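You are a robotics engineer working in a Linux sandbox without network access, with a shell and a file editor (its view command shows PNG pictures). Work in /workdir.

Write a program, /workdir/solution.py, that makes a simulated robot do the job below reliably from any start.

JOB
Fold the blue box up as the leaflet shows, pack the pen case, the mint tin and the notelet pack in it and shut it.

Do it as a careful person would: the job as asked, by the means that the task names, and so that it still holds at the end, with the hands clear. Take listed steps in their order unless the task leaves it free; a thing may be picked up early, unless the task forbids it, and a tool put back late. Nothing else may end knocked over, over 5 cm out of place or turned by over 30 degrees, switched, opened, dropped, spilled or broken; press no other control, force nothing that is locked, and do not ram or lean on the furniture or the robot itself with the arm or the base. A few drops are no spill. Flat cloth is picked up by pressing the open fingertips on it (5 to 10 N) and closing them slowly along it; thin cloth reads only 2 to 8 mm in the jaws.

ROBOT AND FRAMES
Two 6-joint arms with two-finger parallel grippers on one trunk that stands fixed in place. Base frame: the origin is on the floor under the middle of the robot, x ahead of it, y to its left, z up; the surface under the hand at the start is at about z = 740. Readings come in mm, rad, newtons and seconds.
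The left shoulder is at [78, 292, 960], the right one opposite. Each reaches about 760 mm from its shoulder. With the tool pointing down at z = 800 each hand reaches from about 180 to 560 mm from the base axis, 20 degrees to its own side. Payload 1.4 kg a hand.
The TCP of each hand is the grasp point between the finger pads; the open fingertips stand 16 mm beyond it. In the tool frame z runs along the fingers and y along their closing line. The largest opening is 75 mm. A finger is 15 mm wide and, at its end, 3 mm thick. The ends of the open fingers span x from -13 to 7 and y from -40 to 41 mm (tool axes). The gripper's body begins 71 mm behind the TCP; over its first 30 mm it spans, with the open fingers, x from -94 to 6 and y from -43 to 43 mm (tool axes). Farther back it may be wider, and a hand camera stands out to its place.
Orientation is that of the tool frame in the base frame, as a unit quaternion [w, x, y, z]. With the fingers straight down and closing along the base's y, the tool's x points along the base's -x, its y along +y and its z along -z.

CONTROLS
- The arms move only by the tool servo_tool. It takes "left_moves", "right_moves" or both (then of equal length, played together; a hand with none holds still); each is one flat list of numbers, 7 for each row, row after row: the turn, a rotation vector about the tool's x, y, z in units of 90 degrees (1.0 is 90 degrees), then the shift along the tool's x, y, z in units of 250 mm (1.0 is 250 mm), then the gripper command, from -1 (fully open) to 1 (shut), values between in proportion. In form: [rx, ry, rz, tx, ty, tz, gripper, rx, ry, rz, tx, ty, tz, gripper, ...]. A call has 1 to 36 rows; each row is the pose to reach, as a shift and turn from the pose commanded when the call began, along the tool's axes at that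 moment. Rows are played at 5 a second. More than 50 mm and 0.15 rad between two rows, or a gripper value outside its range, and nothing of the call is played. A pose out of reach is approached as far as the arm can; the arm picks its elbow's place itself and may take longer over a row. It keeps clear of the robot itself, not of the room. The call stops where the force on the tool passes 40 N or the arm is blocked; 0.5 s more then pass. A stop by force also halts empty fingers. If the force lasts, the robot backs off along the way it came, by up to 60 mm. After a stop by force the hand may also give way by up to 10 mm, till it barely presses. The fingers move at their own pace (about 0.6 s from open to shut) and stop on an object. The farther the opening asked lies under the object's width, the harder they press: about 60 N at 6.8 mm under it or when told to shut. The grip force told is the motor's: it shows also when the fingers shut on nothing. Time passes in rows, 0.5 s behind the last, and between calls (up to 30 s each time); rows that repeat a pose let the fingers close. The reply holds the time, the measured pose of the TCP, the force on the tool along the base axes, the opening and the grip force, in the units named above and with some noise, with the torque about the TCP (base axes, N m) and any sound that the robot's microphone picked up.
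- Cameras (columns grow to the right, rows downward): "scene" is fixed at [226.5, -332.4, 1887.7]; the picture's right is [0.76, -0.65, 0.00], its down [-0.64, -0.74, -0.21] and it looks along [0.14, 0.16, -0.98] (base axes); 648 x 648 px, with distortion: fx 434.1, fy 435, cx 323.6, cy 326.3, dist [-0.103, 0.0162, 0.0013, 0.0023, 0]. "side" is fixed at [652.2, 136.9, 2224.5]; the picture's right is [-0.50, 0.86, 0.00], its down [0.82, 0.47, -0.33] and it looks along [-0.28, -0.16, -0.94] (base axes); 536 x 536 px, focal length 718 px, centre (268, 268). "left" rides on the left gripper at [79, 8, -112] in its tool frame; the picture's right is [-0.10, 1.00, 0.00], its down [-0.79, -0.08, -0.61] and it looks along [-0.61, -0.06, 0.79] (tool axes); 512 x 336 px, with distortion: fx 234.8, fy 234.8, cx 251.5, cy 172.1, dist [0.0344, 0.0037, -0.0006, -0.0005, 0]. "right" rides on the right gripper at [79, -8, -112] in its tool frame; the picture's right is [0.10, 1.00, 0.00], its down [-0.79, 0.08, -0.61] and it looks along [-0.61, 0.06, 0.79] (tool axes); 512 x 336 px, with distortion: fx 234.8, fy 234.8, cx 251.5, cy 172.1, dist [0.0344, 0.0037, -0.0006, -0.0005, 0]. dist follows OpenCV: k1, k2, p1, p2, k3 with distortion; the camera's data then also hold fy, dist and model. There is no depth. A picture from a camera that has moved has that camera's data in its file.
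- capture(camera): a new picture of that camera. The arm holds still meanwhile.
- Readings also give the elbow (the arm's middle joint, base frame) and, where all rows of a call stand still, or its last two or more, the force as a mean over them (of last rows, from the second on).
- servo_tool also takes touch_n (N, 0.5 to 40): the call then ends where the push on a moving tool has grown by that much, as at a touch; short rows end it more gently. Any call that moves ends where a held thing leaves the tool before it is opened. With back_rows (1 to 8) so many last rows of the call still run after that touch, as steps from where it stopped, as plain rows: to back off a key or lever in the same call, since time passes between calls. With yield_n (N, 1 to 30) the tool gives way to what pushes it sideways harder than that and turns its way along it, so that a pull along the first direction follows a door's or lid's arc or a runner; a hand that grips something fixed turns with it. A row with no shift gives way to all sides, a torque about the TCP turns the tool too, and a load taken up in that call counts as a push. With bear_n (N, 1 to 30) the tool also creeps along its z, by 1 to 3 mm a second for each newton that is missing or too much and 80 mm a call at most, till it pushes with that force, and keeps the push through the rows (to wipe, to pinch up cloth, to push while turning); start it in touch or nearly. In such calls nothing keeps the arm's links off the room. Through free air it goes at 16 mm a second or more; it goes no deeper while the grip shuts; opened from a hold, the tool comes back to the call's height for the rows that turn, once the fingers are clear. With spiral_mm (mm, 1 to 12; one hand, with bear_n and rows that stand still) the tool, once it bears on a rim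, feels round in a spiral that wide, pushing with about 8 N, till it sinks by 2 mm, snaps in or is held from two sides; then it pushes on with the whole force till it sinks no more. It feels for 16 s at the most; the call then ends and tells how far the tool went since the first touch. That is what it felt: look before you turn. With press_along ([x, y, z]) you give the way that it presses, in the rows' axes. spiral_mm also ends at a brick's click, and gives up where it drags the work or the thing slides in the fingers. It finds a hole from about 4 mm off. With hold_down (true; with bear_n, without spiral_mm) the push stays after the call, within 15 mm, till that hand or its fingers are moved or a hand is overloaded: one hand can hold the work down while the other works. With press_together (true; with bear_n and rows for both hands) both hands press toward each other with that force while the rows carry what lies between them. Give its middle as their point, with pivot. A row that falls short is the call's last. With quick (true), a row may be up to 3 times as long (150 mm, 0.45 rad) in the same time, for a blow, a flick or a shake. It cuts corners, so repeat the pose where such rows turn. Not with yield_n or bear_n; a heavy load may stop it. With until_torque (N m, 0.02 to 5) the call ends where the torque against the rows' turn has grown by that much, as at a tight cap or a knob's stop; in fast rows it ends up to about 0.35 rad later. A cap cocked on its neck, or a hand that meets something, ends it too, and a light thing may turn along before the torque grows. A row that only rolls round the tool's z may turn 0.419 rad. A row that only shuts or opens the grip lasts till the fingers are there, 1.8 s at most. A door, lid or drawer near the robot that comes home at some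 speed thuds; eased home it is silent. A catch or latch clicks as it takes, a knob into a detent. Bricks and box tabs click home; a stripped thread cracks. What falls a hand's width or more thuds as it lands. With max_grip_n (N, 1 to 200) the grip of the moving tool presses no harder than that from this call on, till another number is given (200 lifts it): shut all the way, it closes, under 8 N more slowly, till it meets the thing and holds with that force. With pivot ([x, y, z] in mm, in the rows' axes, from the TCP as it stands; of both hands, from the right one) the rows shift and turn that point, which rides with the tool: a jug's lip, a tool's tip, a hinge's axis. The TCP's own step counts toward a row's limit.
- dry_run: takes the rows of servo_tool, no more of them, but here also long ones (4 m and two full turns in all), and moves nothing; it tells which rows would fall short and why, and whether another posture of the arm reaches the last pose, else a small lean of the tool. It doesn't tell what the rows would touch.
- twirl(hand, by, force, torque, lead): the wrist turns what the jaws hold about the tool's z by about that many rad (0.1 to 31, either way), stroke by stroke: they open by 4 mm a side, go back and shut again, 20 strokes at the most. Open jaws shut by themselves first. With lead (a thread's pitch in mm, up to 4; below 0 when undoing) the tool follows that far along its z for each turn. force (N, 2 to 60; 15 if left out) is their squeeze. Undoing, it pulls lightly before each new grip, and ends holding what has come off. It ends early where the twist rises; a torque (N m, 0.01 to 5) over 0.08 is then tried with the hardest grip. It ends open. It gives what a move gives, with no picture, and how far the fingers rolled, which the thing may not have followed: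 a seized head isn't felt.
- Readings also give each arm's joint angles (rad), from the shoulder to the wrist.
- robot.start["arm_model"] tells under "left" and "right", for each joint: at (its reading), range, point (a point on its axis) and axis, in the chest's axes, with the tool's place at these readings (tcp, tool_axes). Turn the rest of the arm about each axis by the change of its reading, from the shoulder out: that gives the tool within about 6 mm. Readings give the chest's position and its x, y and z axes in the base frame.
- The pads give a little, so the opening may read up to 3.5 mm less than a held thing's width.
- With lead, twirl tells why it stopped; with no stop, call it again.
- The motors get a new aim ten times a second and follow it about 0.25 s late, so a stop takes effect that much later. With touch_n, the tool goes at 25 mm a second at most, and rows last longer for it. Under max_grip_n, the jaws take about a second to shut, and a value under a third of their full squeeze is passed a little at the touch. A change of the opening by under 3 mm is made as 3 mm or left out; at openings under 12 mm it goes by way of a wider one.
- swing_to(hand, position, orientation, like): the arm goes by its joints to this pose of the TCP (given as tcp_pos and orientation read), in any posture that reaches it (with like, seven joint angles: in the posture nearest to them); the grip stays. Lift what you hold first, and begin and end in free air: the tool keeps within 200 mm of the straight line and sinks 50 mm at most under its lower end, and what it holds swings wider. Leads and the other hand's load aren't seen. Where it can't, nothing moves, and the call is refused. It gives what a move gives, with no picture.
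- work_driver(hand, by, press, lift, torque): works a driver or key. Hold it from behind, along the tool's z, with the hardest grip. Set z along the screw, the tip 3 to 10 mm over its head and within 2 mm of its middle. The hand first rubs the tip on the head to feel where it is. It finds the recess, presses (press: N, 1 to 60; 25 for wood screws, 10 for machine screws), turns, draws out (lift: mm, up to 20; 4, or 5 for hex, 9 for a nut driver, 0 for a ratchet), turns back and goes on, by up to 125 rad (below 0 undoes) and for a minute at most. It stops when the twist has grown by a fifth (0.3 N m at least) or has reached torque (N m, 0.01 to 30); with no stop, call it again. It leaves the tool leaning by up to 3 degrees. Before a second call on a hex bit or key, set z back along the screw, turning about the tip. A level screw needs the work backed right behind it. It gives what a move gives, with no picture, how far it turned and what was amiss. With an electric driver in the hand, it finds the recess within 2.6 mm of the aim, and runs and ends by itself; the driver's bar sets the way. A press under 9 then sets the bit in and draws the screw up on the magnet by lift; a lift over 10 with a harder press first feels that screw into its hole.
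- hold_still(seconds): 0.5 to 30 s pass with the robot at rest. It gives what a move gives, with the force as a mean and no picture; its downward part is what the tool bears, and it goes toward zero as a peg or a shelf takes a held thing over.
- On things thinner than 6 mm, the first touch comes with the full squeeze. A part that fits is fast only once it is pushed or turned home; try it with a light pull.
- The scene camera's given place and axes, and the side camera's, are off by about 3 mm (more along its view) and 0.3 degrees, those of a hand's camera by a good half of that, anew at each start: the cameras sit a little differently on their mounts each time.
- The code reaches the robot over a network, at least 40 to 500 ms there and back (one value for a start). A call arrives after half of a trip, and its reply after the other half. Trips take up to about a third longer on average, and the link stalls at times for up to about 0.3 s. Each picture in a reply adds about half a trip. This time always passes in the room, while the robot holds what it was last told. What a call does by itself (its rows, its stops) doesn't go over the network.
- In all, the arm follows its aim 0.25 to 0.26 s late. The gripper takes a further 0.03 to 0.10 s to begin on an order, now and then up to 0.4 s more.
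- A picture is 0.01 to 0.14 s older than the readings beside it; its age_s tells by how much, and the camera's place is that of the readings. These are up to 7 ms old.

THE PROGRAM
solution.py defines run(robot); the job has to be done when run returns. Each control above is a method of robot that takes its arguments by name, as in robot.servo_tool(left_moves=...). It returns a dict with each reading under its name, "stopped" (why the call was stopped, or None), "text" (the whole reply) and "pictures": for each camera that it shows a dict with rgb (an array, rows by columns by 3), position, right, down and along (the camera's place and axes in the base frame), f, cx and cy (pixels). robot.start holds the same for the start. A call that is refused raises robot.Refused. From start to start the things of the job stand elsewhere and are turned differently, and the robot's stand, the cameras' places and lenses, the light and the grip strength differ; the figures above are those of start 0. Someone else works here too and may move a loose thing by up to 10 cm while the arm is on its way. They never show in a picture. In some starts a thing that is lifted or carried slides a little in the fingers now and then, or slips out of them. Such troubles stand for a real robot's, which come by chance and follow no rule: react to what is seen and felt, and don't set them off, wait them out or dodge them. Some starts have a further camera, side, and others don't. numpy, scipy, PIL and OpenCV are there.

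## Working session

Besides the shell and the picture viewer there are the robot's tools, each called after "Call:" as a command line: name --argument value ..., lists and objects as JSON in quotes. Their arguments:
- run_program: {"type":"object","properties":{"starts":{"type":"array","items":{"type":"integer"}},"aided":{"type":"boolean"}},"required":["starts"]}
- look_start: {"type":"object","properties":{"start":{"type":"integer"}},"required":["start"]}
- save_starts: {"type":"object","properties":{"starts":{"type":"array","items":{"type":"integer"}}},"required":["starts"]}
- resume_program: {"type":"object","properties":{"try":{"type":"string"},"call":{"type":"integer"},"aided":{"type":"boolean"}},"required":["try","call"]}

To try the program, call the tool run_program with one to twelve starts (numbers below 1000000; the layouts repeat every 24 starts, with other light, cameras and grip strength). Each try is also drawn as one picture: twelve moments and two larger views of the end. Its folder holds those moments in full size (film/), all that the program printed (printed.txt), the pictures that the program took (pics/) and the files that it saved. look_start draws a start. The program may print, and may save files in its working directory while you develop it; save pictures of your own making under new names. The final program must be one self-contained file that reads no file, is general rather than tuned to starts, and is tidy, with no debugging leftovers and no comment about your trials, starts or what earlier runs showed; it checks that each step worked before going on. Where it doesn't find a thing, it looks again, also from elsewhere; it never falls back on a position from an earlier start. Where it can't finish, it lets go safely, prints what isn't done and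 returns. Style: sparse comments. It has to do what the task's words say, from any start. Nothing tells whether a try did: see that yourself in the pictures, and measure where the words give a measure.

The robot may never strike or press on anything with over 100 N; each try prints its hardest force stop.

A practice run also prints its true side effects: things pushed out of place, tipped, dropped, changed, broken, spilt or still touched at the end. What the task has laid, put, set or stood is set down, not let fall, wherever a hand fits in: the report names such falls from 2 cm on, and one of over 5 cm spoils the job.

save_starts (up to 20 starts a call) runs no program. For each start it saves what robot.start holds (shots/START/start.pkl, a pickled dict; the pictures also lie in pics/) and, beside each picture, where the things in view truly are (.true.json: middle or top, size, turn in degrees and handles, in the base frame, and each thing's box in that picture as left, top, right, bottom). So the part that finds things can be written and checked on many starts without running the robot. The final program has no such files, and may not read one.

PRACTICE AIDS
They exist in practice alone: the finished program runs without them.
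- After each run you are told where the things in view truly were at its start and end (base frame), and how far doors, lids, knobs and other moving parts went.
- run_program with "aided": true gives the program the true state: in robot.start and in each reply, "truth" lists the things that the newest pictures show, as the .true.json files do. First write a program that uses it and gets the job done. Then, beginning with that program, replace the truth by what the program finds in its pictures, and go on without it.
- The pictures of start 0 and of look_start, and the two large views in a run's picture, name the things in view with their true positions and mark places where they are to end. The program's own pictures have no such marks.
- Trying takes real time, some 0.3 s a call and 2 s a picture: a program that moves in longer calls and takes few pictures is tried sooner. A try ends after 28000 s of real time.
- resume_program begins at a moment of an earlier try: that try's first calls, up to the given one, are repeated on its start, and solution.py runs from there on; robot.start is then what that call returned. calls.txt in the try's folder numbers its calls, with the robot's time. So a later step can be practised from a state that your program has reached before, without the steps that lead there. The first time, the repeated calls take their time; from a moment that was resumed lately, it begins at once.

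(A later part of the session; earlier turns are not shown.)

Call:
run_program --starts '[58,56,60,92,48,49,50,52,54,63,67,57]'

```text
start 58: the program ran to its end; ended at 1050 s after 547 calls; force stops 0; side effects: none; picture: runs/065_start58/film.png
truly, at the start (base frame, mm): blue box middle [388.0, -163.0, 741.0], turned -2.0 degrees; pen case middle [312.0, -443.0, 750.0], turned 175.0 degrees; blue box inside top [389.0, -162.0, 743.0], turned -2.0 degrees; mint tin middle [451.0, 451.0, 750.0], turned -70.0 degrees; notelet pack middle [189.0, 62.0, 749.0], turned -164.0 degrees; blue box front wall middle [385.0, -279.0, 741.0], turned to -0.0 degrees (shut 90.0, open 0.0); blue box left side middle [268.0, -159.0, 741.0], turned to 0.0 degrees (shut 90.0, open 0.0); blue box left front ear middle [264.0, -277.0, 741.0], turned to -0.0 degrees (shut 90.0, open 0.0); blue box left lid wing middle [286.0, 70.0, 741.0], turned to 0.0 degrees (shut 90.0, open 0.0); blue box wall top middle [384.0, -306.0, 741.0], turned to -0.0 degrees (shut 90.0, open 0.0); blue box inner wall middle [383.0, -333.0, 741.0], turned to 0.0 degrees (shut 90.0, open 0.0); blue box left back ear middle [272.0, -44.0, 741.0], turned to 0.0 degrees (shut 90.0, open 0.0); blue box lid middle [396.0, 63.0, 741.0], turned to 0.0 degrees (shut 90.0, open 0.0); blue box back wall middle [392.0, -48.0, 741.0], turned to -0.0 degrees (shut 90.0, open 0.0); blue box right side middle [509.0, -167.0, 741.0], turned to 0.0 degrees (shut 90.0, open 0.0); blue box right front ear middle [505.0, -285.0, 741.0], turned to -0.0 degrees (shut 90.0, open 0.0)
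truly, at the end (base frame, mm): blue box middle [394.0, -107.0, 741.0], turned -1.0 degrees; pen case middle [394.0, -148.0, 753.0], turned 179.0 degrees; blue box inside top [394.0, -106.0, 743.0], turned -1.0 degrees; mint tin middle [435.0, -76.0, 753.0], turned 90.0 degrees; notelet pack middle [355.0, -74.0, 752.0], turned -91.0 degrees; blue box wall top middle [393.0, -196.0, 790.0], turned to 85.4 degrees (shut 90.0, open 0.0); blue box front wall middle [393.0, -199.0, 766.0], turned to 89.4 degrees (shut 90.0, open 0.0); blue box inner wall middle [393.0, -192.0, 766.0], turned to 93.7 degrees (shut 90.0, open 0.0); blue box lid flap middle [393.0, -187.0, 763.0], turned to 85.0 degrees (shut 90.0, open 0.0); blue box left side middle [298.0, -106.0, 766.0], turned to 89.6 degrees (shut 90.0, open 0.0); blue box left lid wing middle [302.0, -101.0, 767.0], turned to 88.3 degrees (shut 90.0, open 0.0); blue box right front ear middle [460.0, -197.0, 766.0], turned to 89.6 degrees (shut 90.0, open 0.0); blue box lid middle [394.0, -100.0, 786.0], turned to 94.7 degrees (shut 90.0, open 0.0); blue box left back ear middle [326.0, -18.0, 766.0], turned to 89.4 degrees (shut 90.0, open 0.0); blue box right lid wing middle [487.0, -104.0, 767.0], turned to 88.0 degrees (shut 90.0, open 0.0); blue box right side middle [491.0, -109.0, 766.0], turned to 89.6 degrees (shut 90.0, open 0.0)
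truly, parts that move: blue box front wall turns from 90 (shut) to 0 (open) degrees: -0 at the start, -0.1 to 90.5 on the way, 89.4 at the end; blue box left side turns from 90 (shut) to 0 (open) degrees: 0 at the start, 0 to 143.3 on the way, 89.6 at the end; blue box left front ear turns from 90 (shut) to 0 (open) degrees: -0 at the start, -16 to 149.7 on the way, 89.6 at the end; blue box left lid wing turns from 90 (shut) to 0 (open) degrees: 0 at the start, 0 to 149.2 on the way, 88.3 at the end; blue box wall top turns from 90 (shut) to 0 (open) degrees: -0 at the start, -0 to 99.1 on the way, 85.4 at the end; blue box inner wall turns from 90 (shut) to 0 (open) degrees: 0 at the start, -0.1 to 110.1 on the way, 93.7 at the end; blue box left back ear turns from 90 (shut) to 0 (open) degrees: 0 at the start, -16.5 to 148.9 on the way, 89.4 at the end; blue box lid turns from 90 (shut) to 0 (open) degrees: 0 at the start, -0.5 to 94.7 on the way, 94.7 at the end

start 56: the program ran to its end; ended at 868 s after 530 calls; force stops 2, the hardest at 40 N; side effects: none; picture: runs/065_start56/film.png
truly, at the start (base frame, mm): blue box middle [351.0, -58.0, 741.0], turned 169.0 degrees; pen case middle [472.0, -530.0, 750.0], turned 20.0 degrees; blue box inside top [350.0, -60.0, 743.0], turned 169.0 degrees; mint tin middle [452.0, 183.0, 750.0], turned 99.0 degrees; notelet pack middle [306.0, 255.0, 749.0], turned -45.0 degrees; blue box back wall middle [329.0, -172.0, 741.0], turned to -0.0 degrees (shut 90.0, open 0.0); blue box lid middle [308.0, -280.0, 741.0], turned to 0.0 degrees (shut 90.0, open 0.0); blue box left back ear middle [447.0, -194.0, 741.0], turned to 0.0 degrees (shut 90.0, open 0.0); blue box left lid wing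 middle [416.0, -304.0, 741.0], turned to 0.0 degrees (shut 90.0, open 0.0); blue box right back ear middle [211.0, -148.0, 741.0], turned to 0.0 degrees (shut 90.0, open 0.0); blue box right lid wing middle [199.0, -262.0, 741.0], turned to 0.0 degrees (shut 90.0, open 0.0); blue box right front ear middle [255.0, 80.0, 741.0], turned to -0.0 degrees (shut 90.0, open 0.0); blue box inner wall middle [383.0, 109.0, 741.0], turned to 0.0 degrees (shut 90.0, open 0.0); blue box wall top middle [378.0, 82.0, 741.0], turned to -0.0 degrees (shut 90.0, open 0.0); blue box front wall middle [373.0, 56.0, 741.0], turned to -0.0 degrees (shut 90.0, open 0.0); blue box lid flap middle [288.0, -384.0, 741.0], turned to 0.0 degrees (shut 90.0, open 0.0)
truly, at the end (base frame, mm): blue box middle [393.0, 113.0, 741.0], turned -180.0 degrees; pen case middle [392.0, 65.0, 753.0], turned 0.0 degrees; blue box inside top [393.0, 111.0, 743.0], turned -180.0 degrees; mint tin middle [437.0, 140.0, 753.0], turned -90.0 degrees; notelet pack middle [350.0, 140.0, 752.0], turned -89.0 degrees; blue box right front ear middle [326.0, 201.0, 766.0], turned to 89.6 degrees (shut 90.0, open 0.0); blue box wall top middle [393.0, 201.0, 790.0], turned to 85.5 degrees (shut 90.0, open 0.0); blue box front wall middle [393.0, 204.0, 766.0], turned to 89.4 degrees (shut 90.0, open 0.0); blue box inner wall middle [393.0, 197.0, 766.0], turned to 93.6 degrees (shut 90.0, open 0.0); blue box lid flap middle [393.0, 193.0, 763.0], turned to 87.2 degrees (shut 90.0, open 0.0); blue box right side middle [297.0, 112.0, 766.0], turned to 89.5 degrees (shut 90.0, open 0.0); blue box right lid wing middle [301.0, 109.0, 767.0], turned to 88.0 degrees (shut 90.0, open 0.0); blue box left front ear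 middle [461.0, 201.0, 766.0], turned to 89.6 degrees (shut 90.0, open 0.0); blue box lid middle [393.0, 107.0, 786.0], turned to 92.9 degrees (shut 90.0, open 0.0); blue box right back ear middle [324.0, 24.0, 766.0], turned to 89.5 degrees (shut 90.0, open 0.0); blue box left lid wing middle [486.0, 110.0, 767.0], turned to 87.8 degrees (shut 90.0, open 0.0)
truly, parts that move: blue box back wall turns from 90 (shut) to 0 (open) degrees: -0 at the start, -1.9 to 90.5 on the way, 89.3 at the end; blue box lid turns from 90 (shut) to 0 (open) degrees: 0 at the start, -0.6 to 92.9 on the way, 92.9 at the end; blue box left back ear turns from 90 (shut) to 0 (open) degrees: 0 at the start, -22.6 to 149.7 on the way, 89.5 at the end; blue box left lid wing turns from 90 (shut) to 0 (open) degrees: 0 at the start, 0 to 145.7 on the way, 87.8 at the end; blue box right back ear turns from 90 (shut) to 0 (open) degrees: 0 at the start, -16.9 to 150.2 on the way, 89.5 at the end; blue box right lid wing turns from 90 (shut) to 0 (open) degrees: 0 at the start, 0 to 148.6 on the way, 88 at the end; blue box right front ear turns from 90 (shut) to 0 (open) degrees: -0 at the start, -16.5 to 149.4 on the way, 89.6 at the end; blue box inner wall turns from 90 (shut) to 0 (open) degrees: 0 at the start, 0 to 110 on the way, 93.6 at the end

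start 60: the program ran to its end; ended at 1016 s after 584 calls; force stops 0; side effects: none; picture: runs/065_start60/film.png
truly, at the start (base frame, mm): blue box middle [480.0, 158.0, 741.0], turned 151.0 degrees; pen case middle [509.0, -360.0, 750.0], turned -5.0 degrees; blue box inside top [479.0, 156.0, 743.0], turned 151.0 degrees; mint tin middle [693.0, 402.0, 750.0], turned 58.0 degrees; notelet pack middle [437.0, 451.0, 749.0], turned -62.0 degrees; blue box right side middle [375.0, 216.0, 741.0], turned to 0.0 degrees (shut 90.0, open 0.0); blue box right front ear middle [432.0, 319.0, 741.0], turned to -0.0 degrees (shut 90.0, open 0.0); blue box right lid wing middle [272.0, 11.0, 741.0], turned to 0.0 degrees (shut 90.0, open 0.0); blue box lid flap middle [319.0, -133.0, 741.0], turned to 0.0 degrees (shut 90.0, open 0.0); blue box lid middle [370.0, -40.0, 741.0], turned to -0.0 degrees (shut 90.0, open 0.0); blue box right back ear middle [319.0, 115.0, 741.0], turned to 0.0 degrees (shut 90.0, open 0.0); blue box front wall middle [536.0, 259.0, 741.0], turned to -0.0 degrees (shut 90.0, open 0.0); blue box wall top middle [550.0, 283.0, 741.0], turned to -0.0 degrees (shut 90.0, open 0.0); blue box inner wall middle [563.0, 307.0, 741.0], turned to 0.0 degrees (shut 90.0, open 0.0); blue box back wall middle [424.0, 57.0, 741.0], turned to -0.0 degrees (shut 90.0, open 0.0); blue box left lid wing middle [466.0, -97.0, 741.0], turned to 0.0 degrees (shut 90.0, open 0.0)
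truly, at the end (base frame, mm): blue box middle [402.0, 123.0, 741.0], turned -179.0 degrees; pen case middle [406.0, 81.0, 753.0], turned 0.0 degrees; blue box inside top [402.0, 122.0, 743.0], turned -179.0 degrees; mint tin middle [443.0, 145.0, 753.0], turned -88.0 degrees; notelet pack middle [358.0, 147.0, 752.0], turned -89.0 degrees; blue box right front ear middle [333.0, 211.0, 766.0], turned to 89.6 degrees (shut 90.0, open 0.0); blue box wall top middle [400.0, 212.0, 790.0], turned to 86.6 degrees (shut 90.0, open 0.0); blue box front wall middle [400.0, 215.0, 766.0], turned to 89.4 degrees (shut 90.0, open 0.0); blue box inner wall middle [400.0, 208.0, 766.0], turned to 92.5 degrees (shut 90.0, open 0.0); blue box lid flap middle [400.0, 203.0, 763.0], turned to 85.1 degrees (shut 90.0, open 0.0); blue box right side middle [305.0, 122.0, 766.0], turned to 89.6 degrees (shut 90.0, open 0.0); blue box right lid wing middle [309.0, 117.0, 767.0], turned to 88.0 degrees (shut 90.0, open 0.0); blue box left front ear middle [468.0, 213.0, 766.0], turned to 89.6 degrees (shut 90.0, open 0.0); blue box lid middle [402.0, 116.0, 786.0], turned to 94.6 degrees (shut 90.0, open 0.0); blue box right back ear middle [334.0, 34.0, 766.0], turned to 89.4 degrees (shut 90.0, open 0.0); blue box left lid wing middle [494.0, 120.0, 767.0], turned to 89.0 degrees (shut 90.0, open 0.0)
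truly, parts that move: blue box right side turns from 90 (shut) to 0 (open) degrees: 0 at the start, 0 to 143.3 on the way, 89.6 at the end; blue box right front ear turns from 90 (shut) to 0 (open) degrees: -0 at the start, -15.8 to 149.8 on the way, 89.6 at the end; blue box right lid wing turns from 90 (shut) to 0 (open) degrees: 0 at the start, 0 to 148.6 on the way, 88 at the end; blue box lid flap turns from 90 (shut) to 0 (open) degrees: 0 at the start, -11.5 to 133.7 on the way, 85.1 at the end; blue box lid turns from 90 (shut) to 0 (open) degrees: -0 at the start, -0.3 to 94.7 on the way, 94.6 at the end; blue box right back ear turns from 90 (shut) to 0 (open) degrees: 0 at the start, -16.3 to 150.1 on the way, 89.4 at the end; blue box front wall turns from 90 (shut) to 0 (open) degrees: -0 at the start, -0.7 to 90.5 on the way, 89.4 at the end; blue box wall top turns from 90 (shut) to 0 (open) degrees: -0 at the start, -0 to 98.3 on the way, 86.6 at the end

start 92: the program ran to its end; ended at 844 s after 485 calls; force stops 0; side effects: none; picture: runs/065_start92/film.png
truly, at the start (base frame, mm): blue box middle [264.0, 14.0, 741.0], turned 179.0 degrees; pen case middle [342.0, -526.0, 750.0], turned -137.0 degrees; blue box inside top [263.0, 12.0, 743.0], turned 179.0 degrees; mint tin middle [400.0, 295.0, 750.0], turned 35.0 degrees; notelet pack middle [258.0, 317.0, 749.0], turned -81.0 degrees; blue box inner wall middle [268.0, 184.0, 741.0], turned to 0.0 degrees (shut 90.0, open 0.0); blue box wall top middle [267.0, 157.0, 741.0], turned to -0.0 degrees (shut 90.0, open 0.0); blue box left front ear middle [387.0, 129.0, 741.0], turned to -0.0 degrees (shut 90.0, open 0.0); blue box front wall middle [266.0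, 130.0, 741.0], turned to -0.0 degrees (shut 90.0, open 0.0); blue box back wall middle [261.0, -102.0, 741.0], turned to -0.0 degrees (shut 90.0, open 0.0); blue box right front ear middle [146.0, 134.0, 741.0], turned to -0.0 degrees (shut 90.0, open 0.0); blue box left side middle [384.0, 11.0, 741.0], turned to 0.0 degrees (shut 90.0, open 0.0); blue box lid middle [258.0, -212.0, 741.0], turned to 0.0 degrees (shut 90.0, open 0.0); blue box left back ear middle [381.0, -104.0, 741.0], turned to 0.0 degrees (shut 90.0, open 0.0); blue box right lid wing middle [147.0, -213.0, 741.0], turned to 0.0 degrees (shut 90.0, open 0.0); blue box right side middle [143.0, 17.0, 741.0], turned to 0.0 degrees (shut 90.0, open 0.0)
truly, at the end (base frame, mm): blue box middle [388.0, 115.0, 741.0], turned -179.0 degrees; pen case middle [387.0, 68.0, 753.0], turned 1.0 degrees; blue box inside top [388.0, 113.0, 743.0], turned -179.0 degrees; mint tin middle [430.0, 142.0, 753.0], turned 91.0 degrees; notelet pack middle [343.0, 137.0, 752.0], turned -89.0 degrees; blue box wall top middle [386.0, 204.0, 790.0], turned to 85.0 degrees (shut 90.0, open 0.0); blue box front wall middle [386.0, 207.0, 766.0], turned to 89.4 degrees (shut 90.0, open 0.0); blue box inner wall middle [386.0, 200.0, 767.0], turned to 94.1 degrees (shut 90.0, open 0.0); blue box lid flap middle [386.0, 195.0, 763.0], turned to 85.1 degrees (shut 90.0, open 0.0); blue box right side middle [291.0, 113.0, 766.0], turned to 89.6 degrees (shut 90.0, open 0.0); blue box left front ear middle [454.0, 205.0, 766.0], turned to 89.6 degrees (shut 90.0, open 0.0); blue box lid middle [388.0, 108.0, 786.0], turned to 94.6 degrees (shut 90.0, open 0.0); blue box right back ear middle [320.0, 25.0, 766.0], turned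 to 89.5 degrees (shut 90.0, open 0.0); blue box left lid wing middle [480.0, 112.0, 767.0], turned to 89.0 degrees (shut 90.0, open 0.0); blue box left side middle [484.0, 117.0, 766.0], turned to 89.6 degrees (shut 90.0, open 0.0); blue box back wall middle [389.0, 22.0, 766.0], turned to 87.5 degrees (shut 90.0, open 0.0)
truly, parts that move: blue box inner wall turns from 90 (shut) to 0 (open) degrees: 0 at the start, 0 to 110.3 on the way, 94.1 at the end; blue box wall top turns from 90 (shut) to 0 (open) degrees: -0 at the start, -0 to 97.7 on the way, 85 at the end; blue box left front ear turns from 90 (shut) to 0 (open) degrees: -0 at the start, -22.1 to 149.6 on the way, 89.6 at the end; blue box front wall turns from 90 (shut) to 0 (open) degrees: -0 at the start, -0.1 to 90.5 on the way, 89.4 at the end; blue box back wall turns from 90 (shut) to 0 (open) degrees: -0 at the start, -3 to 90.5 on the way, 87.5 at the end; blue box right front ear turns from 90 (shut) to 0 (open) degrees: -0 at the start, -17.5 to 149.1 on the way, 89.6 at the end; blue box left side turns from 90 (shut) to 0 (open) degrees: 0 at the start, 0 to 145.6 on the way, 89.6 at the end; blue box lid turns from 90 (shut) to 0 (open) degrees: 0 at the start, -0.5 to 94.6 on the way, 94.6 at the end

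start 48: the program ran to its end; ended at 976 s after 521 calls; force stops 1, the hardest at 40 N; side effects: none; picture: runs/065_start48/film.png
truly, at the start (base frame, mm): blue box middle [401.0, -12.0, 741.0], turned 161.0 degrees; pen case middle [265.0, -463.0, 750.0], turned 86.0 degrees; blue box inside top [400.0, -13.0, 743.0], turned 161.0 degrees; mint tin middle [258.0, 321.0, 750.0], turned -10.0 degrees; notelet pack middle [460.0, 296.0, 749.0], turned -165.0 degrees; blue box back wall middle [364.0, -122.0, 741.0], turned to -0.0 degrees (shut 90.0, open 0.0); blue box right front ear middle [324.0, 138.0, 741.0], turned to -0.0 degrees (shut 90.0, open 0.0); blue box right back ear middle [250.0, -83.0, 741.0], turned to 0.0 degrees (shut 90.0, open 0.0); blue box lid middle [329.0, -226.0, 741.0], turned to 0.0 degrees (shut 90.0, open 0.0); blue box inner wall middle [455.0, 149.0, 741.0], turned to 0.0 degrees (shut 90.0, open 0.0); blue box wall top middle [447.0, 124.0, 741.0], turned to -0.0 degrees (shut 90.0, open 0.0); blue box right lid wing middle [223.0, -194.0, 741.0], turned to 0.0 degrees (shut 90.0, open 0.0); blue box front wall middle [438.0, 98.0, 741.0], turned to -0.0 degrees (shut 90.0, open 0.0); blue box right side middle [287.0, 27.0, 741.0], turned to 0.0 degrees (shut 90.0, open 0.0); blue box left back ear middle [478.0, -159.0, 741.0], turned to 0.0 degrees (shut 90.0, open 0.0); blue box left lid wing middle [433.0, -265.0, 741.0], turned to 0.0 degrees (shut 90.0, open 0.0)
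truly, at the end (base frame, mm): blue box middle [394.0, 120.0, 741.0], turned -180.0 degrees; blue box inside top [394.0, 118.0, 743.0], turned -180.0 degrees; notelet pack middle [354.0, 144.0, 752.0], turned 90.0 degrees; blue box right front ear middle [326.0, 208.0, 766.0], turned to 89.6 degrees (shut 90.0, open 0.0); blue box wall top middle [394.0, 208.0, 790.0], turned to 86.5 degrees (shut 90.0, open 0.0); blue box front wall middle [394.0, 212.0, 766.0], turned to 89.4 degrees (shut 90.0, open 0.0); blue box inner wall middle [394.0, 205.0, 766.0], turned to 92.6 degrees (shut 90.0, open 0.0); blue box lid flap middle [394.0, 200.0, 763.0], turned to 85.1 degrees (shut 90.0, open 0.0); blue box right side middle [297.0, 119.0, 766.0], turned to 89.6 degrees (shut 90.0, open 0.0); blue box left front ear middle [461.0, 208.0, 766.0], turned to 89.6 degrees (shut 90.0, open 0.0); blue box lid middle [394.0, 113.0, 786.0], turned to 94.6 degrees (shut 90.0, open 0.0); blue box right back ear middle [325.0, 31.0, 766.0], turned to 89.4 degrees (shut 90.0, open 0.0); blue box left lid wing middle [486.0, 116.0, 767.0], turned to 89.0 degrees (shut 90.0, open 0.0); blue box left side middle [491.0, 120.0, 766.0], turned to 89.6 degrees (shut 90.0, open 0.0); blue box back wall middle [394.0, 27.0, 766.0], turned to 87.5 degrees (shut 90.0, open 0.0); blue box left back ear middle [464.0, 32.0, 766.0], turned to 89.4 degrees (shut 90.0, open 0.0)
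truly, parts that move: blue box back wall turns from 90 (shut) to 0 (open) degrees: -0 at the start, -1.8 to 90.5 on the way, 87.5 at the end; blue box right front ear turns from 90 (shut) to 0 (open) degrees: -0 at the start, -16 to 150.2 on the way, 89.6 at the end; blue box right back ear turns from 90 (shut) to 0 (open) degrees: 0 at the start, -16.4 to 149.7 on the way, 89.4 at the end; blue box lid turns from 90 (shut) to 0 (open) degrees: 0 at the start, -0.4 to 94.7 on the way, 94.6 at the end; blue box inner wall turns from 90 (shut) to 0 (open) degrees: 0 at the start, 0 to 109.8 on the way, 92.6 at the end; blue box wall top turns from 90 (shut) to 0 (open) degrees: -0 at the start, -0 to 100.6 on the way, 86.5 at the end; blue box right lid wing turns from 90 (shut) to 0 (open) degrees: 0 at the start, 0 to 149.6 on the way, 88.7 at the end; blue box front wall turns from 90 (shut) to 0 (open) degrees: -0 at the start, -0.4 to 90.5 on the way, 89.4 at the end

start 49: the program ran to its end; ended at 1123 s after 607 calls; force stops 5, the hardest at 40 N; side effects: none; picture: runs/065_start49/film.png
truly, at the start (base frame, mm): blue box middle [388.0, 49.0, 741.0], turned -172.0 degrees; pen case middle [549.0, -341.0, 750.0], turned 39.0 degrees; blue box inside top [389.0, 47.0, 743.0], turned -172.0 degrees; mint tin middle [608.0, 300.0, 750.0], turned 78.0 degrees; notelet pack middle [484.0, 392.0, 749.0], turned 128.0 degrees; blue box right back ear middle [285.0, -82.0, 741.0], turned to 0.0 degrees (shut 90.0, open 0.0); blue box right side middle [269.0, 32.0, 741.0], turned to 0.0 degrees (shut 90.0, open 0.0); blue box right lid wing middle [311.0, -194.0, 741.0], turned to 0.0 degrees (shut 90.0, open 0.0); blue box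 back wall middle [404.0, -66.0, 741.0], turned to -0.0 degrees (shut 90.0, open 0.0); blue box lid middle [420.0, -176.0, 741.0], turned to 0.0 degrees (shut 90.0, open 0.0); blue box right front ear middle [253.0, 148.0, 741.0], turned to -0.0 degrees (shut 90.0, open 0.0); blue box left back ear middle [524.0, -49.0, 741.0], turned to 0.0 degrees (shut 90.0, open 0.0); blue box lid flap middle [435.0, -281.0, 741.0], turned to 0.0 degrees (shut 90.0, open 0.0); blue box front wall middle [372.0, 163.0, 741.0], turned to -0.0 degrees (shut 90.0, open 0.0); blue box left lid wing middle [530.0, -163.0, 741.0], turned to 0.0 degrees (shut 90.0, open 0.0); blue box left side middle [508.0, 65.0, 741.0], turned to 0.0 degrees (shut 90.0, open 0.0)
truly, at the end (base frame, mm): blue box middle [393.0, 115.0, 741.0], turned -180.0 degrees; pen case middle [396.0, 69.0, 753.0], turned 0.0 degrees; blue box inside top [393.0, 113.0, 743.0], turned -180.0 degrees; mint tin middle [435.0, 137.0, 753.0], turned -90.0 degrees; notelet pack middle [349.0, 139.0, 752.0], turned 91.0 degrees; blue box right front ear middle [325.0, 203.0, 766.0], turned to 89.6 degrees (shut 90.0, open 0.0); blue box wall top middle [392.0, 204.0, 790.0], turned to 85.8 degrees (shut 90.0, open 0.0); blue box front wall middle [392.0, 207.0, 766.0], turned to 89.4 degrees (shut 90.0, open 0.0); blue box inner wall middle [392.0, 200.0, 766.0], turned to 93.3 degrees (shut 90.0, open 0.0); blue box lid flap middle [392.0, 195.0, 763.0], turned to 85.0 degrees (shut 90.0, open 0.0); blue box right side middle [296.0, 114.0, 766.0], turned to 89.6 degrees (shut 90.0, open 0.0); blue box right lid wing middle [300.0, 110.0, 767.0], turned to 88.4 degrees (shut 90.0, open 0.0); blue box left front ear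 middle [459.0, 204.0, 766.0], turned to 89.6 degrees (shut 90.0, open 0.0); blue box lid middle [393.0, 108.0, 786.0], turned to 94.7 degrees (shut 90.0, open 0.0); blue box right back ear middle [323.0, 26.0, 766.0], turned to 89.4 degrees (shut 90.0, open 0.0); blue box left lid wing middle [485.0, 111.0, 767.0], turned to 89.2 degrees (shut 90.0, open 0.0)
truly, parts that move: blue box right back ear turns from 90 (shut) to 0 (open) degrees: 0 at the start, -15.4 to 149.5 on the way, 89.4 at the end; blue box right side turns from 90 (shut) to 0 (open) degrees: 0 at the start, 0 to 143.1 on the way, 89.6 at the end; blue box right lid wing turns from 90 (shut) to 0 (open) degrees: 0 at the start, 0 to 149.2 on the way, 88.4 at the end; blue box back wall turns from 90 (shut) to 0 (open) degrees: -0 at the start, -2 to 90.5 on the way, 87.5 at the end; blue box lid turns from 90 (shut) to 0 (open) degrees: 0 at the start, -0.6 to 94.7 on the way, 94.7 at the end; blue box right front ear turns from 90 (shut) to 0 (open) degrees: -0 at the start, -14.9 to 149.6 on the way, 89.6 at the end; blue box left back ear turns from 90 (shut) to 0 (open) degrees: 0 at the start, -24.6 to 149.2 on the way, 89.4 at the end; blue box lid flap turns from 90 (shut) to 0 (open) degrees: 0 at the start, -9.6 to 133 on the way, 85 at the end

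start 50: the program ran to its end; ended at 1137 s after 665 calls; force stops 6, the hardest at 40 N; side effects: none; picture: runs/065_start50/film.png
truly, at the start (base frame, mm): blue box middle [400.0, 22.0, 741.0], turned -169.0 degrees; pen case middle [242.0, -396.0, 750.0], turned -67.0 degrees; blue box inside top [401.0, 20.0, 743.0], turned -169.0 degrees; mint tin middle [248.0, 429.0, 750.0], turned 47.0 degrees; notelet pack middle [367.0, 357.0, 749.0], turned -66.0 degrees; blue box right front ear middle [260.0, 116.0, 741.0], turned to -0.0 degrees (shut 90.0, open 0.0); blue box inner wall middle [369.0, 189.0, 741.0], turned to 0.0 degrees (shut 90.0, open 0.0); blue box wall top middle [374.0, 163.0, 741.0], turned to -0.0 degrees (shut 90.0, open 0.0); blue box front wall middle [379.0, 136.0, 741.0], turned to -0.0 degrees (shut 90.0, open 0.0); blue box right lid wing middle [333.0, -224.0, 741.0], turned to 0.0 degrees (shut 90.0, open 0.0); blue box lid flap middle [461.0, -305.0, 741.0], turned to 0.0 degrees (shut 90.0, open 0.0); blue box right side middle [282.0, 0.0, 741.0], turned to 0.0 degrees (shut 90.0, open 0.0); blue box left front ear middle [497.0, 160.0, 741.0], turned to -0.0 degrees (shut 90.0, open 0.0); blue box lid middle [442.0, -200.0, 741.0], turned to 0.0 degrees (shut 90.0, open 0.0); blue box right back ear middle [303.0, -113.0, 741.0], turned to 0.0 degrees (shut 90.0, open 0.0); blue box left side middle [519.0, 44.0, 741.0], turned to 0.0 degrees (shut 90.0, open 0.0)
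truly, at the end (base frame, mm): blue box middle [398.0, 111.0, 741.0], turned -179.0 degrees; pen case middle [399.0, 72.0, 753.0], turned 0.0 degrees; blue box inside top [398.0, 109.0, 743.0], turned -179.0 degrees; mint tin middle [438.0, 138.0, 753.0], turned 92.0 degrees; notelet pack middle [353.0, 133.0, 752.0], turned -89.0 degrees; blue box right front ear middle [330.0, 198.0, 766.0], turned to 89.6 degrees (shut 90.0, open 0.0); blue box wall top middle [397.0, 199.0, 790.0], turned to 84.1 degrees (shut 90.0, open 0.0); blue box front wall middle [397.0, 203.0, 766.0], turned to 89.4 degrees (shut 90.0, open 0.0); blue box inner wall middle [397.0, 195.0, 767.0], turned to 95.0 degrees (shut 90.0, open 0.0); blue box lid flap middle [397.0, 191.0, 763.0], turned to 85.1 degrees (shut 90.0, open 0.0); blue box right side middle [302.0, 110.0, 766.0], turned to 89.6 degrees (shut 90.0, open 0.0); blue box right lid wing middle [306.0, 105.0, 767.0], turned to 88.3 degrees (shut 90.0, open 0.0); blue box left front ear middle [465.0, 200.0, 766.0], turned to 89.6 degrees (shut 90.0, open 0.0); blue box lid middle [398.0, 104.0, 786.0], turned to 94.6 degrees (shut 90.0, open 0.0); blue box right back ear middle [329.0, 22.0, 766.0], turned to 89.4 degrees (shut 90.0, open 0.0); blue box left lid wing middle [491.0, 107.0, 767.0], turned to 89.1 degrees (shut 90.0, open 0.0)
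truly, parts that move: blue box right front ear turns from 90 (shut) to 0 (open) degrees: -0 at the start, -14.9 to 149.5 on the way, 89.6 at the end; blue box inner wall turns from 90 (shut) to 0 (open) degrees: 0 at the start, 0 to 110.8 on the way, 95 at the end; blue box wall top turns from 90 (shut) to 0 (open) degrees: -0 at the start, -0 to 98 on the way, 84.1 at the end; blue box front wall turns from 90 (shut) to 0 (open) degrees: -0 at the start, -0.2 to 91.1 on the way, 89.4 at the end; blue box right lid wing turns from 90 (shut) to 0 (open) degrees: 0 at the start, 0 to 149.1 on the way, 88.3 at the end; blue box lid flap turns from 90 (shut) to 0 (open) degrees: 0 at the start, -11.8 to 132.3 on the way, 85.1 at the end; blue box right side turns from 90 (shut) to 0 (open) degrees: 0 at the start, 0 to 143.1 on the way, 89.6 at the end; blue box left front ear turns from 90 (shut) to 0 (open) degrees: -0 at the start, -24.9 to 148.9 on the way, 89.6 at the end

start 52: the program ran to its end; ended at 927 s after 539 calls; force stops 1, the hardest at 40 N; side effects: none; picture: runs/065_start52/film.png
truly, at the start (base frame, mm): blue box middle [423.0, -95.0, 741.0], turned 155.0 degrees; pen case middle [474.0, -534.0, 750.0], turned -158.0 degrees; blue box inside top [423.0, -97.0, 743.0], turned 155.0 degrees; mint tin middle [572.0, 274.0, 750.0], turned -122.0 degrees; notelet pack middle [457.0, 200.0, 749.0], turned 160.0 degrees; blue box back wall middle [374.0, -200.0, 741.0], turned to -0.0 degrees (shut 90.0, open 0.0); blue box lid middle [327.0, -300.0, 741.0], turned to 0.0 degrees (shut 90.0, open 0.0); blue box right back ear middle [265.0, -149.0, 741.0], turned to 0.0 degrees (shut 90.0, open 0.0); blue box right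 lid wing middle [226.0, -256.0, 741.0], turned to 0.0 degrees (shut 90.0, open 0.0); blue box left lid wing middle [426.0, -350.0, 741.0], turned to 0.0 degrees (shut 90.0, open 0.0); blue box left back ear middle [483.0, -251.0, 741.0], turned to 0.0 degrees (shut 90.0, open 0.0); blue box lid flap middle [282.0, -396.0, 741.0], turned to 0.0 degrees (shut 90.0, open 0.0); blue box right side middle [314.0, -44.0, 741.0], turned to 0.0 degrees (shut 90.0, open 0.0); blue box left side middle [533.0, -147.0, 741.0], turned to 0.0 degrees (shut 90.0, open 0.0); blue box front wall middle [472.0, 9.0, 741.0], turned to -0.0 degrees (shut 90.0, open 0.0); blue box right front ear middle [364.0, 62.0, 741.0], turned to -0.0 degrees (shut 90.0, open 0.0)
truly, at the end (base frame, mm): blue box middle [391.0, 122.0, 741.0], turned -179.0 degrees; pen case middle [385.0, 81.0, 753.0], turned 180.0 degrees; blue box inside top [391.0, 121.0, 743.0], turned -179.0 degrees; mint tin middle [432.0, 142.0, 753.0], turned 91.0 degrees; notelet pack middle [348.0, 144.0, 752.0], turned 91.0 degrees; blue box right front ear middle [322.0, 210.0, 766.0], turned to 89.6 degrees (shut 90.0, open 0.0); blue box wall top middle [390.0, 211.0, 790.0], turned to 85.7 degrees (shut 90.0, open 0.0); blue box front wall middle [390.0, 214.0, 766.0], turned to 89.4 degrees (shut 90.0, open 0.0); blue box inner wall middle [390.0, 207.0, 766.0], turned to 93.4 degrees (shut 90.0, open 0.0); blue box lid flap middle [390.0, 202.0, 763.0], turned to 85.0 degrees (shut 90.0, open 0.0); blue box right side middle [294.0, 121.0, 766.0], turned to 89.6 degrees (shut 90.0, open 0.0); blue box right lid wing middle [298.0, 117.0, 767.0], turned to 88.2 degrees (shut 90.0, open 0.0); blue box left front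 ear middle [457.0, 211.0, 766.0], turned to 89.6 degrees (shut 90.0, open 0.0); blue box lid middle [391.0, 115.0, 786.0], turned to 94.7 degrees (shut 90.0, open 0.0); blue box right back ear middle [322.0, 33.0, 766.0], turned to 89.4 degrees (shut 90.0, open 0.0); blue box left lid wing middle [483.0, 119.0, 767.0], turned to 89.0 degrees (shut 90.0, open 0.0)
truly, parts that move: blue box back wall turns from 90 (shut) to 0 (open) degrees: -0 at the start, -1.9 to 90.5 on the way, 87.5 at the end; blue box lid turns from 90 (shut) to 0 (open) degrees: 0 at the start, -0.7 to 94.7 on the way, 94.7 at the end; blue box right back ear turns from 90 (shut) to 0 (open) degrees: 0 at the start, -15.2 to 149.6 on the way, 89.4 at the end; blue box right lid wing turns from 90 (shut) to 0 (open) degrees: 0 at the start, 0 to 148.9 on the way, 88.2 at the end; blue box left lid wing turns from 90 (shut) to 0 (open) degrees: 0 at the start, 0 to 150.4 on the way, 89 at the end; blue box left back ear turns from 90 (shut) to 0 (open) degrees: 0 at the start, -22.7 to 149.1 on the way, 89.4 at the end; blue box lid flap turns from 90 (shut) to 0 (open) degrees: 0 at the start, -13.5 to 133.3 on the way, 85 at the end; blue box right side turns from 90 (shut) to 0 (open) degrees: 0 at the start, 0 to 143.1 on the way, 89.6 at the end

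start 54: the program ran to its end; ended at 1031 s after 497 calls; force stops 0; side effects: none; picture: runs/065_start54/film.png
truly, at the start (base frame, mm): blue box middle [394.0, 24.0, 741.0], turned 161.0 degrees; pen case middle [469.0, -428.0, 750.0], turned -168.0 degrees; blue box inside top [393.0, 23.0, 743.0], turned 161.0 degrees; mint tin middle [255.0, 281.0, 750.0], turned -18.0 degrees; notelet pack middle [546.0, 353.0, 749.0], turned -132.0 degrees; blue box back wall middle [356.0, -85.0, 741.0], turned to -0.0 degrees (shut 90.0, open 0.0); blue box right back ear middle [242.0, -45.0, 741.0], turned to 0.0 degrees (shut 90.0, open 0.0); blue box lid middle [319.0, -190.0, 741.0], turned to 0.0 degrees (shut 90.0, open 0.0); blue box right lid wing middle [214.0, -156.0, 741.0], turned to 0.0 degrees (shut 90.0, open 0.0); blue box left back ear middle [470.0, -124.0, 741.0], turned to 0.0 degrees (shut 90.0, open 0.0); blue box right side middle [280.0, 64.0, 741.0], turned to 0.0 degrees (shut 90.0, open 0.0); blue box left lid wing middle [423.0, -229.0, 741.0], turned to 0.0 degrees (shut 90.0, open 0.0); blue box right front ear middle [318.0, 175.0, 741.0], turned to -0.0 degrees (shut 90.0, open 0.0); blue box lid flap middle [285.0, -290.0, 741.0], turned to 0.0 degrees (shut 90.0, open 0.0); blue box left side middle [508.0, -15.0, 741.0], turned to 0.0 degrees (shut 90.0, open 0.0); blue box front wall middle [432.0, 134.0, 741.0], turned to -0.0 degrees (shut 90.0, open 0.0)
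truly, at the end (base frame, mm): blue box middle [400.0, 120.0, 741.0], turned 178.0 degrees; pen case middle [402.0, 71.0, 753.0], turned 178.0 degrees; blue box inside top [400.0, 118.0, 743.0], turned 178.0 degrees; mint tin middle [443.0, 147.0, 753.0], turned 87.0 degrees; notelet pack middle [360.0, 142.0, 752.0], turned 88.0 degrees; blue box right front ear middle [336.0, 211.0, 766.0], turned to 89.6 degrees (shut 90.0, open 0.0); blue box wall top middle [404.0, 208.0, 790.0], turned to 86.5 degrees (shut 90.0, open 0.0); blue box front wall middle [404.0, 212.0, 766.0], turned to 89.4 degrees (shut 90.0, open 0.0); blue box inner wall middle [404.0, 205.0, 766.0], turned to 92.6 degrees (shut 90.0, open 0.0); blue box lid flap middle [403.0, 200.0, 763.0], turned to 85.1 degrees (shut 90.0, open 0.0); blue box right side middle [303.0, 124.0, 766.0], turned to 89.6 degrees (shut 90.0, open 0.0); blue box right lid wing middle [307.0, 119.0, 767.0], turned to 88.6 degrees (shut 90.0, open 0.0); blue box lid middle [400.0, 113.0, 786.0], turned to 94.6 degrees (shut 90.0, open 0.0); blue box left front ear middle [471.0, 205.0, 766.0], turned to 89.6 degrees (shut 90.0, open 0.0); blue box right back ear middle [327.0, 35.0, 766.0], turned to 89.4 degrees (shut 90.0, open 0.0); blue box left lid wing middle [492.0, 111.0, 767.0], turned to 89.2 degrees (shut 90.0, open 0.0)
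truly, parts that move: blue box back wall turns from 90 (shut) to 0 (open) degrees: -0 at the start, -1.9 to 90.5 on the way, 87.5 at the end; blue box right back ear turns from 90 (shut) to 0 (open) degrees: 0 at the start, -14.7 to 149.1 on the way, 89.4 at the end; blue box lid turns from 90 (shut) to 0 (open) degrees: 0 at the start, -0.8 to 94.7 on the way, 94.6 at the end; blue box right lid wing turns from 90 (shut) to 0 (open) degrees: 0 at the start, 0 to 149.3 on the way, 88.6 at the end; blue box left back ear turns from 90 (shut) to 0 (open) degrees: 0 at the start, -24 to 148.4 on the way, 89.4 at the end; blue box right side turns from 90 (shut) to 0 (open) degrees: 0 at the start, 0 to 142.9 on the way, 89.6 at the end; blue box left lid wing turns from 90 (shut) to 0 (open) degrees: 0 at the start, 0 to 150.5 on the way, 89.2 at the end; blue box right front ear turns from 90 (shut) to 0 (open) degrees: -0 at the start, -14.4 to 150 on the way, 89.6 at the end

start 63: the program ran to its end; ended at 973 s after 543 calls; force stops 0; side effects: none; picture: runs/065_start63/film.png
truly, at the start (base frame, mm): blue box middle [481.0, 164.0, 741.0], turned 148.0 degrees; pen case middle [481.0, -278.0, 750.0], turned -156.0 degrees; blue box inside top [480.0, 163.0, 743.0], turned 148.0 degrees; mint tin middle [681.0, 423.0, 750.0], turned 132.0 degrees; notelet pack middle [459.0, 441.0, 749.0], turned -1.0 degrees; blue box right lid wing middle [266.0, 27.0, 741.0], turned to 0.0 degrees (shut 90.0, open 0.0); blue box lid middle [362.0, -28.0, 741.0], turned to -0.0 degrees (shut 90.0, open 0.0); blue box lid flap middle [307.0, -119.0, 741.0], turned to 0.0 degrees (shut 90.0, open 0.0); blue box right back ear middle [318.0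, 129.0, 741.0], turned to 0.0 degrees (shut 90.0, open 0.0); blue box back wall middle [420.0, 66.0, 741.0], turned to -0.0 degrees (shut 90.0, open 0.0); blue box left lid wing middle [455.0, -89.0, 741.0], turned to 0.0 degrees (shut 90.0, open 0.0); blue box left back ear middle [523.0, 3.0, 741.0], turned to 0.0 degrees (shut 90.0, open 0.0); blue box right side middle [379.0, 228.0, 741.0], turned to 0.0 degrees (shut 90.0, open 0.0); blue box left side middle [584.0, 101.0, 741.0], turned to 0.0 degrees (shut 90.0, open 0.0); blue box right front ear middle [441.0, 327.0, 741.0], turned to -0.0 degrees (shut 90.0, open 0.0); blue box front wall middle [542.0, 263.0, 741.0], turned to -0.0 degrees (shut 90.0, open 0.0)
truly, at the end (base frame, mm): blue box middle [404.0, 114.0, 741.0], turned -179.0 degrees; pen case middle [405.0, 70.0, 753.0], turned 180.0 degrees; blue box inside top [404.0, 112.0, 743.0], turned -179.0 degrees; mint tin middle [445.0, 134.0, 753.0], turned 91.0 degrees; notelet pack middle [363.0, 135.0, 752.0], turned -90.0 degrees; blue box right front ear middle [336.0, 202.0, 766.0], turned to 89.6 degrees (shut 90.0, open 0.0); blue box wall top middle [403.0, 202.0, 790.0], turned to 86.5 degrees (shut 90.0, open 0.0); blue box front wall middle [403.0, 206.0, 766.0], turned to 89.4 degrees (shut 90.0, open 0.0); blue box inner wall middle [404.0, 199.0, 766.0], turned to 92.7 degrees (shut 90.0, open 0.0); blue box lid flap middle [404.0, 194.0, 763.0], turned to 85.1 degrees (shut 90.0, open 0.0); blue box right side middle [308.0, 113.0, 766.0], turned to 89.6 degrees (shut 90.0, open 0.0); blue box right lid wing middle [312.0, 108.0, 767.0], turned to 88.6 degrees (shut 90.0, open 0.0); blue box lid middle [404.0, 107.0, 786.0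], turned to 94.6 degrees (shut 90.0, open 0.0); blue box left front ear middle [471.0, 203.0, 766.0], turned to 89.6 degrees (shut 90.0, open 0.0); blue box right back ear middle [336.0, 25.0, 766.0], turned to 89.4 degrees (shut 90.0, open 0.0); blue box left lid wing middle [497.0, 110.0, 767.0], turned to 88.9 degrees (shut 90.0, open 0.0)
truly, parts that move: blue box right lid wing turns from 90 (shut) to 0 (open) degrees: 0 at the start, 0 to 149.6 on the way, 88.6 at the end; blue box lid turns from 90 (shut) to 0 (open) degrees: -0 at the start, -0.2 to 94.7 on the way, 94.6 at the end; blue box lid flap turns from 90 (shut) to 0 (open) degrees: 0 at the start, -14.2 to 132.5 on the way, 85.1 at the end; blue box right back ear turns from 90 (shut) to 0 (open) degrees: 0 at the start, -16.9 to 149.9 on the way, 89.4 at the end; blue box back wall turns from 90 (shut) to 0 (open) degrees: -0 at the start, -1.9 to 90.5 on the way, 87.5 at the end; blue box left lid wing turns from 90 (shut) to 0 (open) degrees: 0 at the start, 0 to 150.1 on the way, 88.9 at the end; blue box left back ear turns from 90 (shut) to 0 (open) degrees: 0 at the start, -24 to 149.4 on the way, 89.4 at the end; blue box right side turns from 90 (shut) to 0 (open) degrees: 0 at the start, 0 to 143.6 on the way, 89.6 at the end

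start 67: the program ran to its end; ended at 956 s after 516 calls; force stops 1, the hardest at 40 N; side effects: none; picture: runs/065_start67/film.png
truly, at the start (base frame, mm): blue box middle [343.0, -84.0, 741.0], turned 173.0 degrees; pen case middle [283.0, -526.0, 750.0], turned 29.0 degrees; blue box inside top [343.0, -86.0, 743.0], turned 173.0 degrees; mint tin middle [402.0, 199.0, 750.0], turned 169.0 degrees; notelet pack middle [232.0, 238.0, 749.0], turned 29.0 degrees; blue box back wall middle [328.0, -199.0, 741.0], turned to -0.0 degrees (shut 90.0, open 0.0); blue box inner wall middle [365.0, 84.0, 741.0], turned to 0.0 degrees (shut 90.0, open 0.0); blue box wall top middle [362.0, 58.0, 741.0], turned to -0.0 degrees (shut 90.0, open 0.0); blue box lid middle [314.0, -309.0, 741.0], turned to 0.0 degrees (shut 90.0, open 0.0); blue box front wall middle [358.0, 31.0, 741.0], turned to -0.0 degrees (shut 90.0, open 0.0); blue box right front ear middle [239.0, 48.0, 741.0], turned to -0.0 degrees (shut 90.0, open 0.0); blue box left back ear middle [447.0, -214.0, 741.0], turned to 0.0 degrees (shut 90.0, open 0.0); blue box right back ear middle [209.0, -183.0, 741.0], turned to 0.0 degrees (shut 90.0, open 0.0); blue box left lid wing middle [423.0, -326.0, 741.0], turned to 0.0 degrees (shut 90.0, open 0.0); blue box right lid wing middle [203.0, -297.0, 741.0], turned to 0.0 degrees (shut 90.0, open 0.0); blue box lid flap middle [300.0, -414.0, 741.0], turned to 0.0 degrees (shut 90.0, open 0.0)
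truly, at the end (base frame, mm): blue box middle [396.0, 120.0, 741.0], turned -179.0 degrees; pen case middle [394.0, 76.0, 753.0], turned -180.0 degrees; blue box inside top [396.0, 118.0, 743.0], turned -179.0 degrees; mint tin middle [437.0, 151.0, 753.0], turned -89.0 degrees; notelet pack middle [352.0, 145.0, 752.0], turned -89.0 degrees; blue box right front ear middle [328.0, 208.0, 766.0], turned to 89.6 degrees (shut 90.0, open 0.0); blue box wall top middle [395.0, 209.0, 790.0], turned to 87.1 degrees (shut 90.0, open 0.0); blue box front wall middle [395.0, 212.0, 766.0], turned to 89.4 degrees (shut 90.0, open 0.0); blue box inner wall middle [395.0, 205.0, 766.0], turned to 92.1 degrees (shut 90.0, open 0.0); blue box lid flap middle [395.0, 200.0, 763.0], turned to 85.1 degrees (shut 90.0, open 0.0); blue box right side middle [300.0, 119.0, 766.0], turned to 89.6 degrees (shut 90.0, open 0.0); blue box right lid wing middle [304.0, 114.0, 767.0], turned to 88.0 degrees (shut 90.0, open 0.0); blue box left front ear middle [463.0, 209.0, 766.0], turned to 89.6 degrees (shut 90.0, open 0.0); blue box lid middle [397.0, 113.0, 786.0], turned to 94.6 degrees (shut 90.0, open 0.0); blue box right back ear middle [328.0, 31.0, 766.0], turned to 89.4 degrees (shut 90.0, open 0.0); blue box left lid wing middle [489.0, 117.0, 767.0], turned to 89.4 degrees (shut 90.0, open 0.0)
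truly, parts that move: blue box back wall turns from 90 (shut) to 0 (open) degrees: -0 at the start, -2 to 90.5 on the way, 87.5 at the end; blue box inner wall turns from 90 (shut) to 0 (open) degrees: 0 at the start, -0.1 to 109.1 on the way, 92.1 at the end; blue box wall top turns from 90 (shut) to 0 (open) degrees: -0 at the start, -0 to 100 on the way, 87.1 at the end; blue box lid turns from 90 (shut) to 0 (open) degrees: 0 at the start, -0.8 to 94.7 on the way, 94.6 at the end; blue box front wall turns from 90 (shut) to 0 (open) degrees: -0 at the start, -0.1 to 90.5 on the way, 89.4 at the end; blue box right front ear turns from 90 (shut) to 0 (open) degrees: -0 at the start, -9.9 to 149.9 on the way, 89.6 at the end; blue box left back ear turns from 90 (shut) to 0 (open) degrees: 0 at the start, -23.7 to 148.3 on the way, 89.4 at the end; blue box right back ear turns from 90 (shut) to 0 (open) degrees: 0 at the start, -10.2 to 150.2 on the way, 89.4 at the end

start 57: the program ran to its end; ended at 1125 s after 595 calls; force stops 2, the hardest at 40 N; side effects: none; picture: runs/065_start57/film.png
truly, at the start (base frame, mm): blue box middle [490.0, -140.0, 741.0], turned -8.0 degrees; pen case middle [364.0, -404.0, 750.0], turned -27.0 degrees; blue box inside top [491.0, -139.0, 743.0], turned -8.0 degrees; mint tin middle [471.0, 363.0, 750.0], turned 0.0 degrees; notelet pack middle [483.0, 280.0, 749.0], turned 98.0 degrees; blue box left lid wing middle [412.0, 102.0, 741.0], turned to 0.0 degrees (shut 90.0, open 0.0); blue box left back ear middle [387.0, -10.0, 741.0], turned to 0.0 degrees (shut 90.0, open 0.0); blue box left side middle [371.0, -124.0, 741.0], turned to 0.0 degrees (shut 90.0, open 0.0); blue box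 left front ear middle [355.0, -241.0, 741.0], turned to -0.0 degrees (shut 90.0, open 0.0); blue box lid middle [521.0, 84.0, 741.0], turned to 0.0 degrees (shut 90.0, open 0.0); blue box lid flap middle [535.0, 189.0, 741.0], turned to 0.0 degrees (shut 90.0, open 0.0); blue box front wall middle [475.0, -255.0, 741.0], turned to -0.0 degrees (shut 90.0, open 0.0); blue box back wall middle [506.0, -26.0, 741.0], turned to -0.0 degrees (shut 90.0, open 0.0); blue box wall top middle [471.0, -282.0, 741.0], turned to -0.0 degrees (shut 90.0, open 0.0); blue box inner wall middle [467.0, -309.0, 741.0], turned to 0.0 degrees (shut 90.0, open 0.0); blue box right lid wing middle [631.0, 72.0, 741.0], turned to 0.0 degrees (shut 90.0, open 0.0)
truly, at the end (base frame, mm): blue box middle [395.0, -122.0, 741.0], turned -1.0 degrees; pen case middle [392.0, -163.0, 753.0], turned -2.0 degrees; blue box inside top [395.0, -120.0, 743.0], turned -1.0 degrees; mint tin middle [439.0, -94.0, 753.0], turned -91.0 degrees; notelet pack middle [355.0, -85.0, 752.0], turned 89.0 degrees; blue box left front ear middle [326.0, -209.0, 766.0], turned to 89.6 degrees (shut 90.0, open 0.0); blue box wall top middle [393.0, -210.0, 790.0], turned to 85.4 degrees (shut 90.0, open 0.0); blue box front wall middle [393.0, -214.0, 766.0], turned to 89.4 degrees (shut 90.0, open 0.0); blue box inner wall middle [393.0, -207.0, 766.0], turned to 93.7 degrees (shut 90.0, open 0.0); blue box lid flap middle [393.0, -202.0, 763.0], turned to 85.0 degrees (shut 90.0, open 0.0); blue box left side middle [299.0, -120.0, 766.0], turned to 89.6 degrees (shut 90.0, open 0.0); blue box left lid wing middle [303.0, -115.0, 767.0], turned to 88.4 degrees (shut 90.0, open 0.0); blue box right front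 ear middle [461.0, -212.0, 766.0], turned to 89.6 degrees (shut 90.0, open 0.0); blue box lid middle [396.0, -115.0, 786.0], turned to 94.7 degrees (shut 90.0, open 0.0); blue box left back ear middle [328.0, -32.0, 766.0], turned to 89.4 degrees (shut 90.0, open 0.0); blue box right lid wing middle [488.0, -120.0, 767.0], turned to 88.9 degrees (shut 90.0, open 0.0)
truly, parts that move: blue box left lid wing turns from 90 (shut) to 0 (open) degrees: 0 at the start, 0 to 149.3 on the way, 88.4 at the end; blue box left back ear turns from 90 (shut) to 0 (open) degrees: 0 at the start, -14.9 to 149.3 on the way, 89.4 at the end; blue box left side turns from 90 (shut) to 0 (open) degrees: 0 at the start, 0 to 143 on the way, 89.6 at the end; blue box left front ear turns from 90 (shut) to 0 (open) degrees: -0 at the start, -14.6 to 149.8 on the way, 89.6 at the end; blue box lid turns from 90 (shut) to 0 (open) degrees: 0 at the start, -0.4 to 94.7 on the way, 94.7 at the end; blue box lid flap turns from 90 (shut) to 0 (open) degrees: 0 at the start, -11.7 to 133.9 on the way, 85 at the end; blue box front wall turns from 90 (shut) to 0 (open) degrees: -0 at the start, -0.6 to 90.5 on the way, 89.4 at the end; blue box back wall turns from 90 (shut) to 0 (open) degrees: -0 at the start, -1.9 to 90.5 on the way, 87.5 at the end
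```

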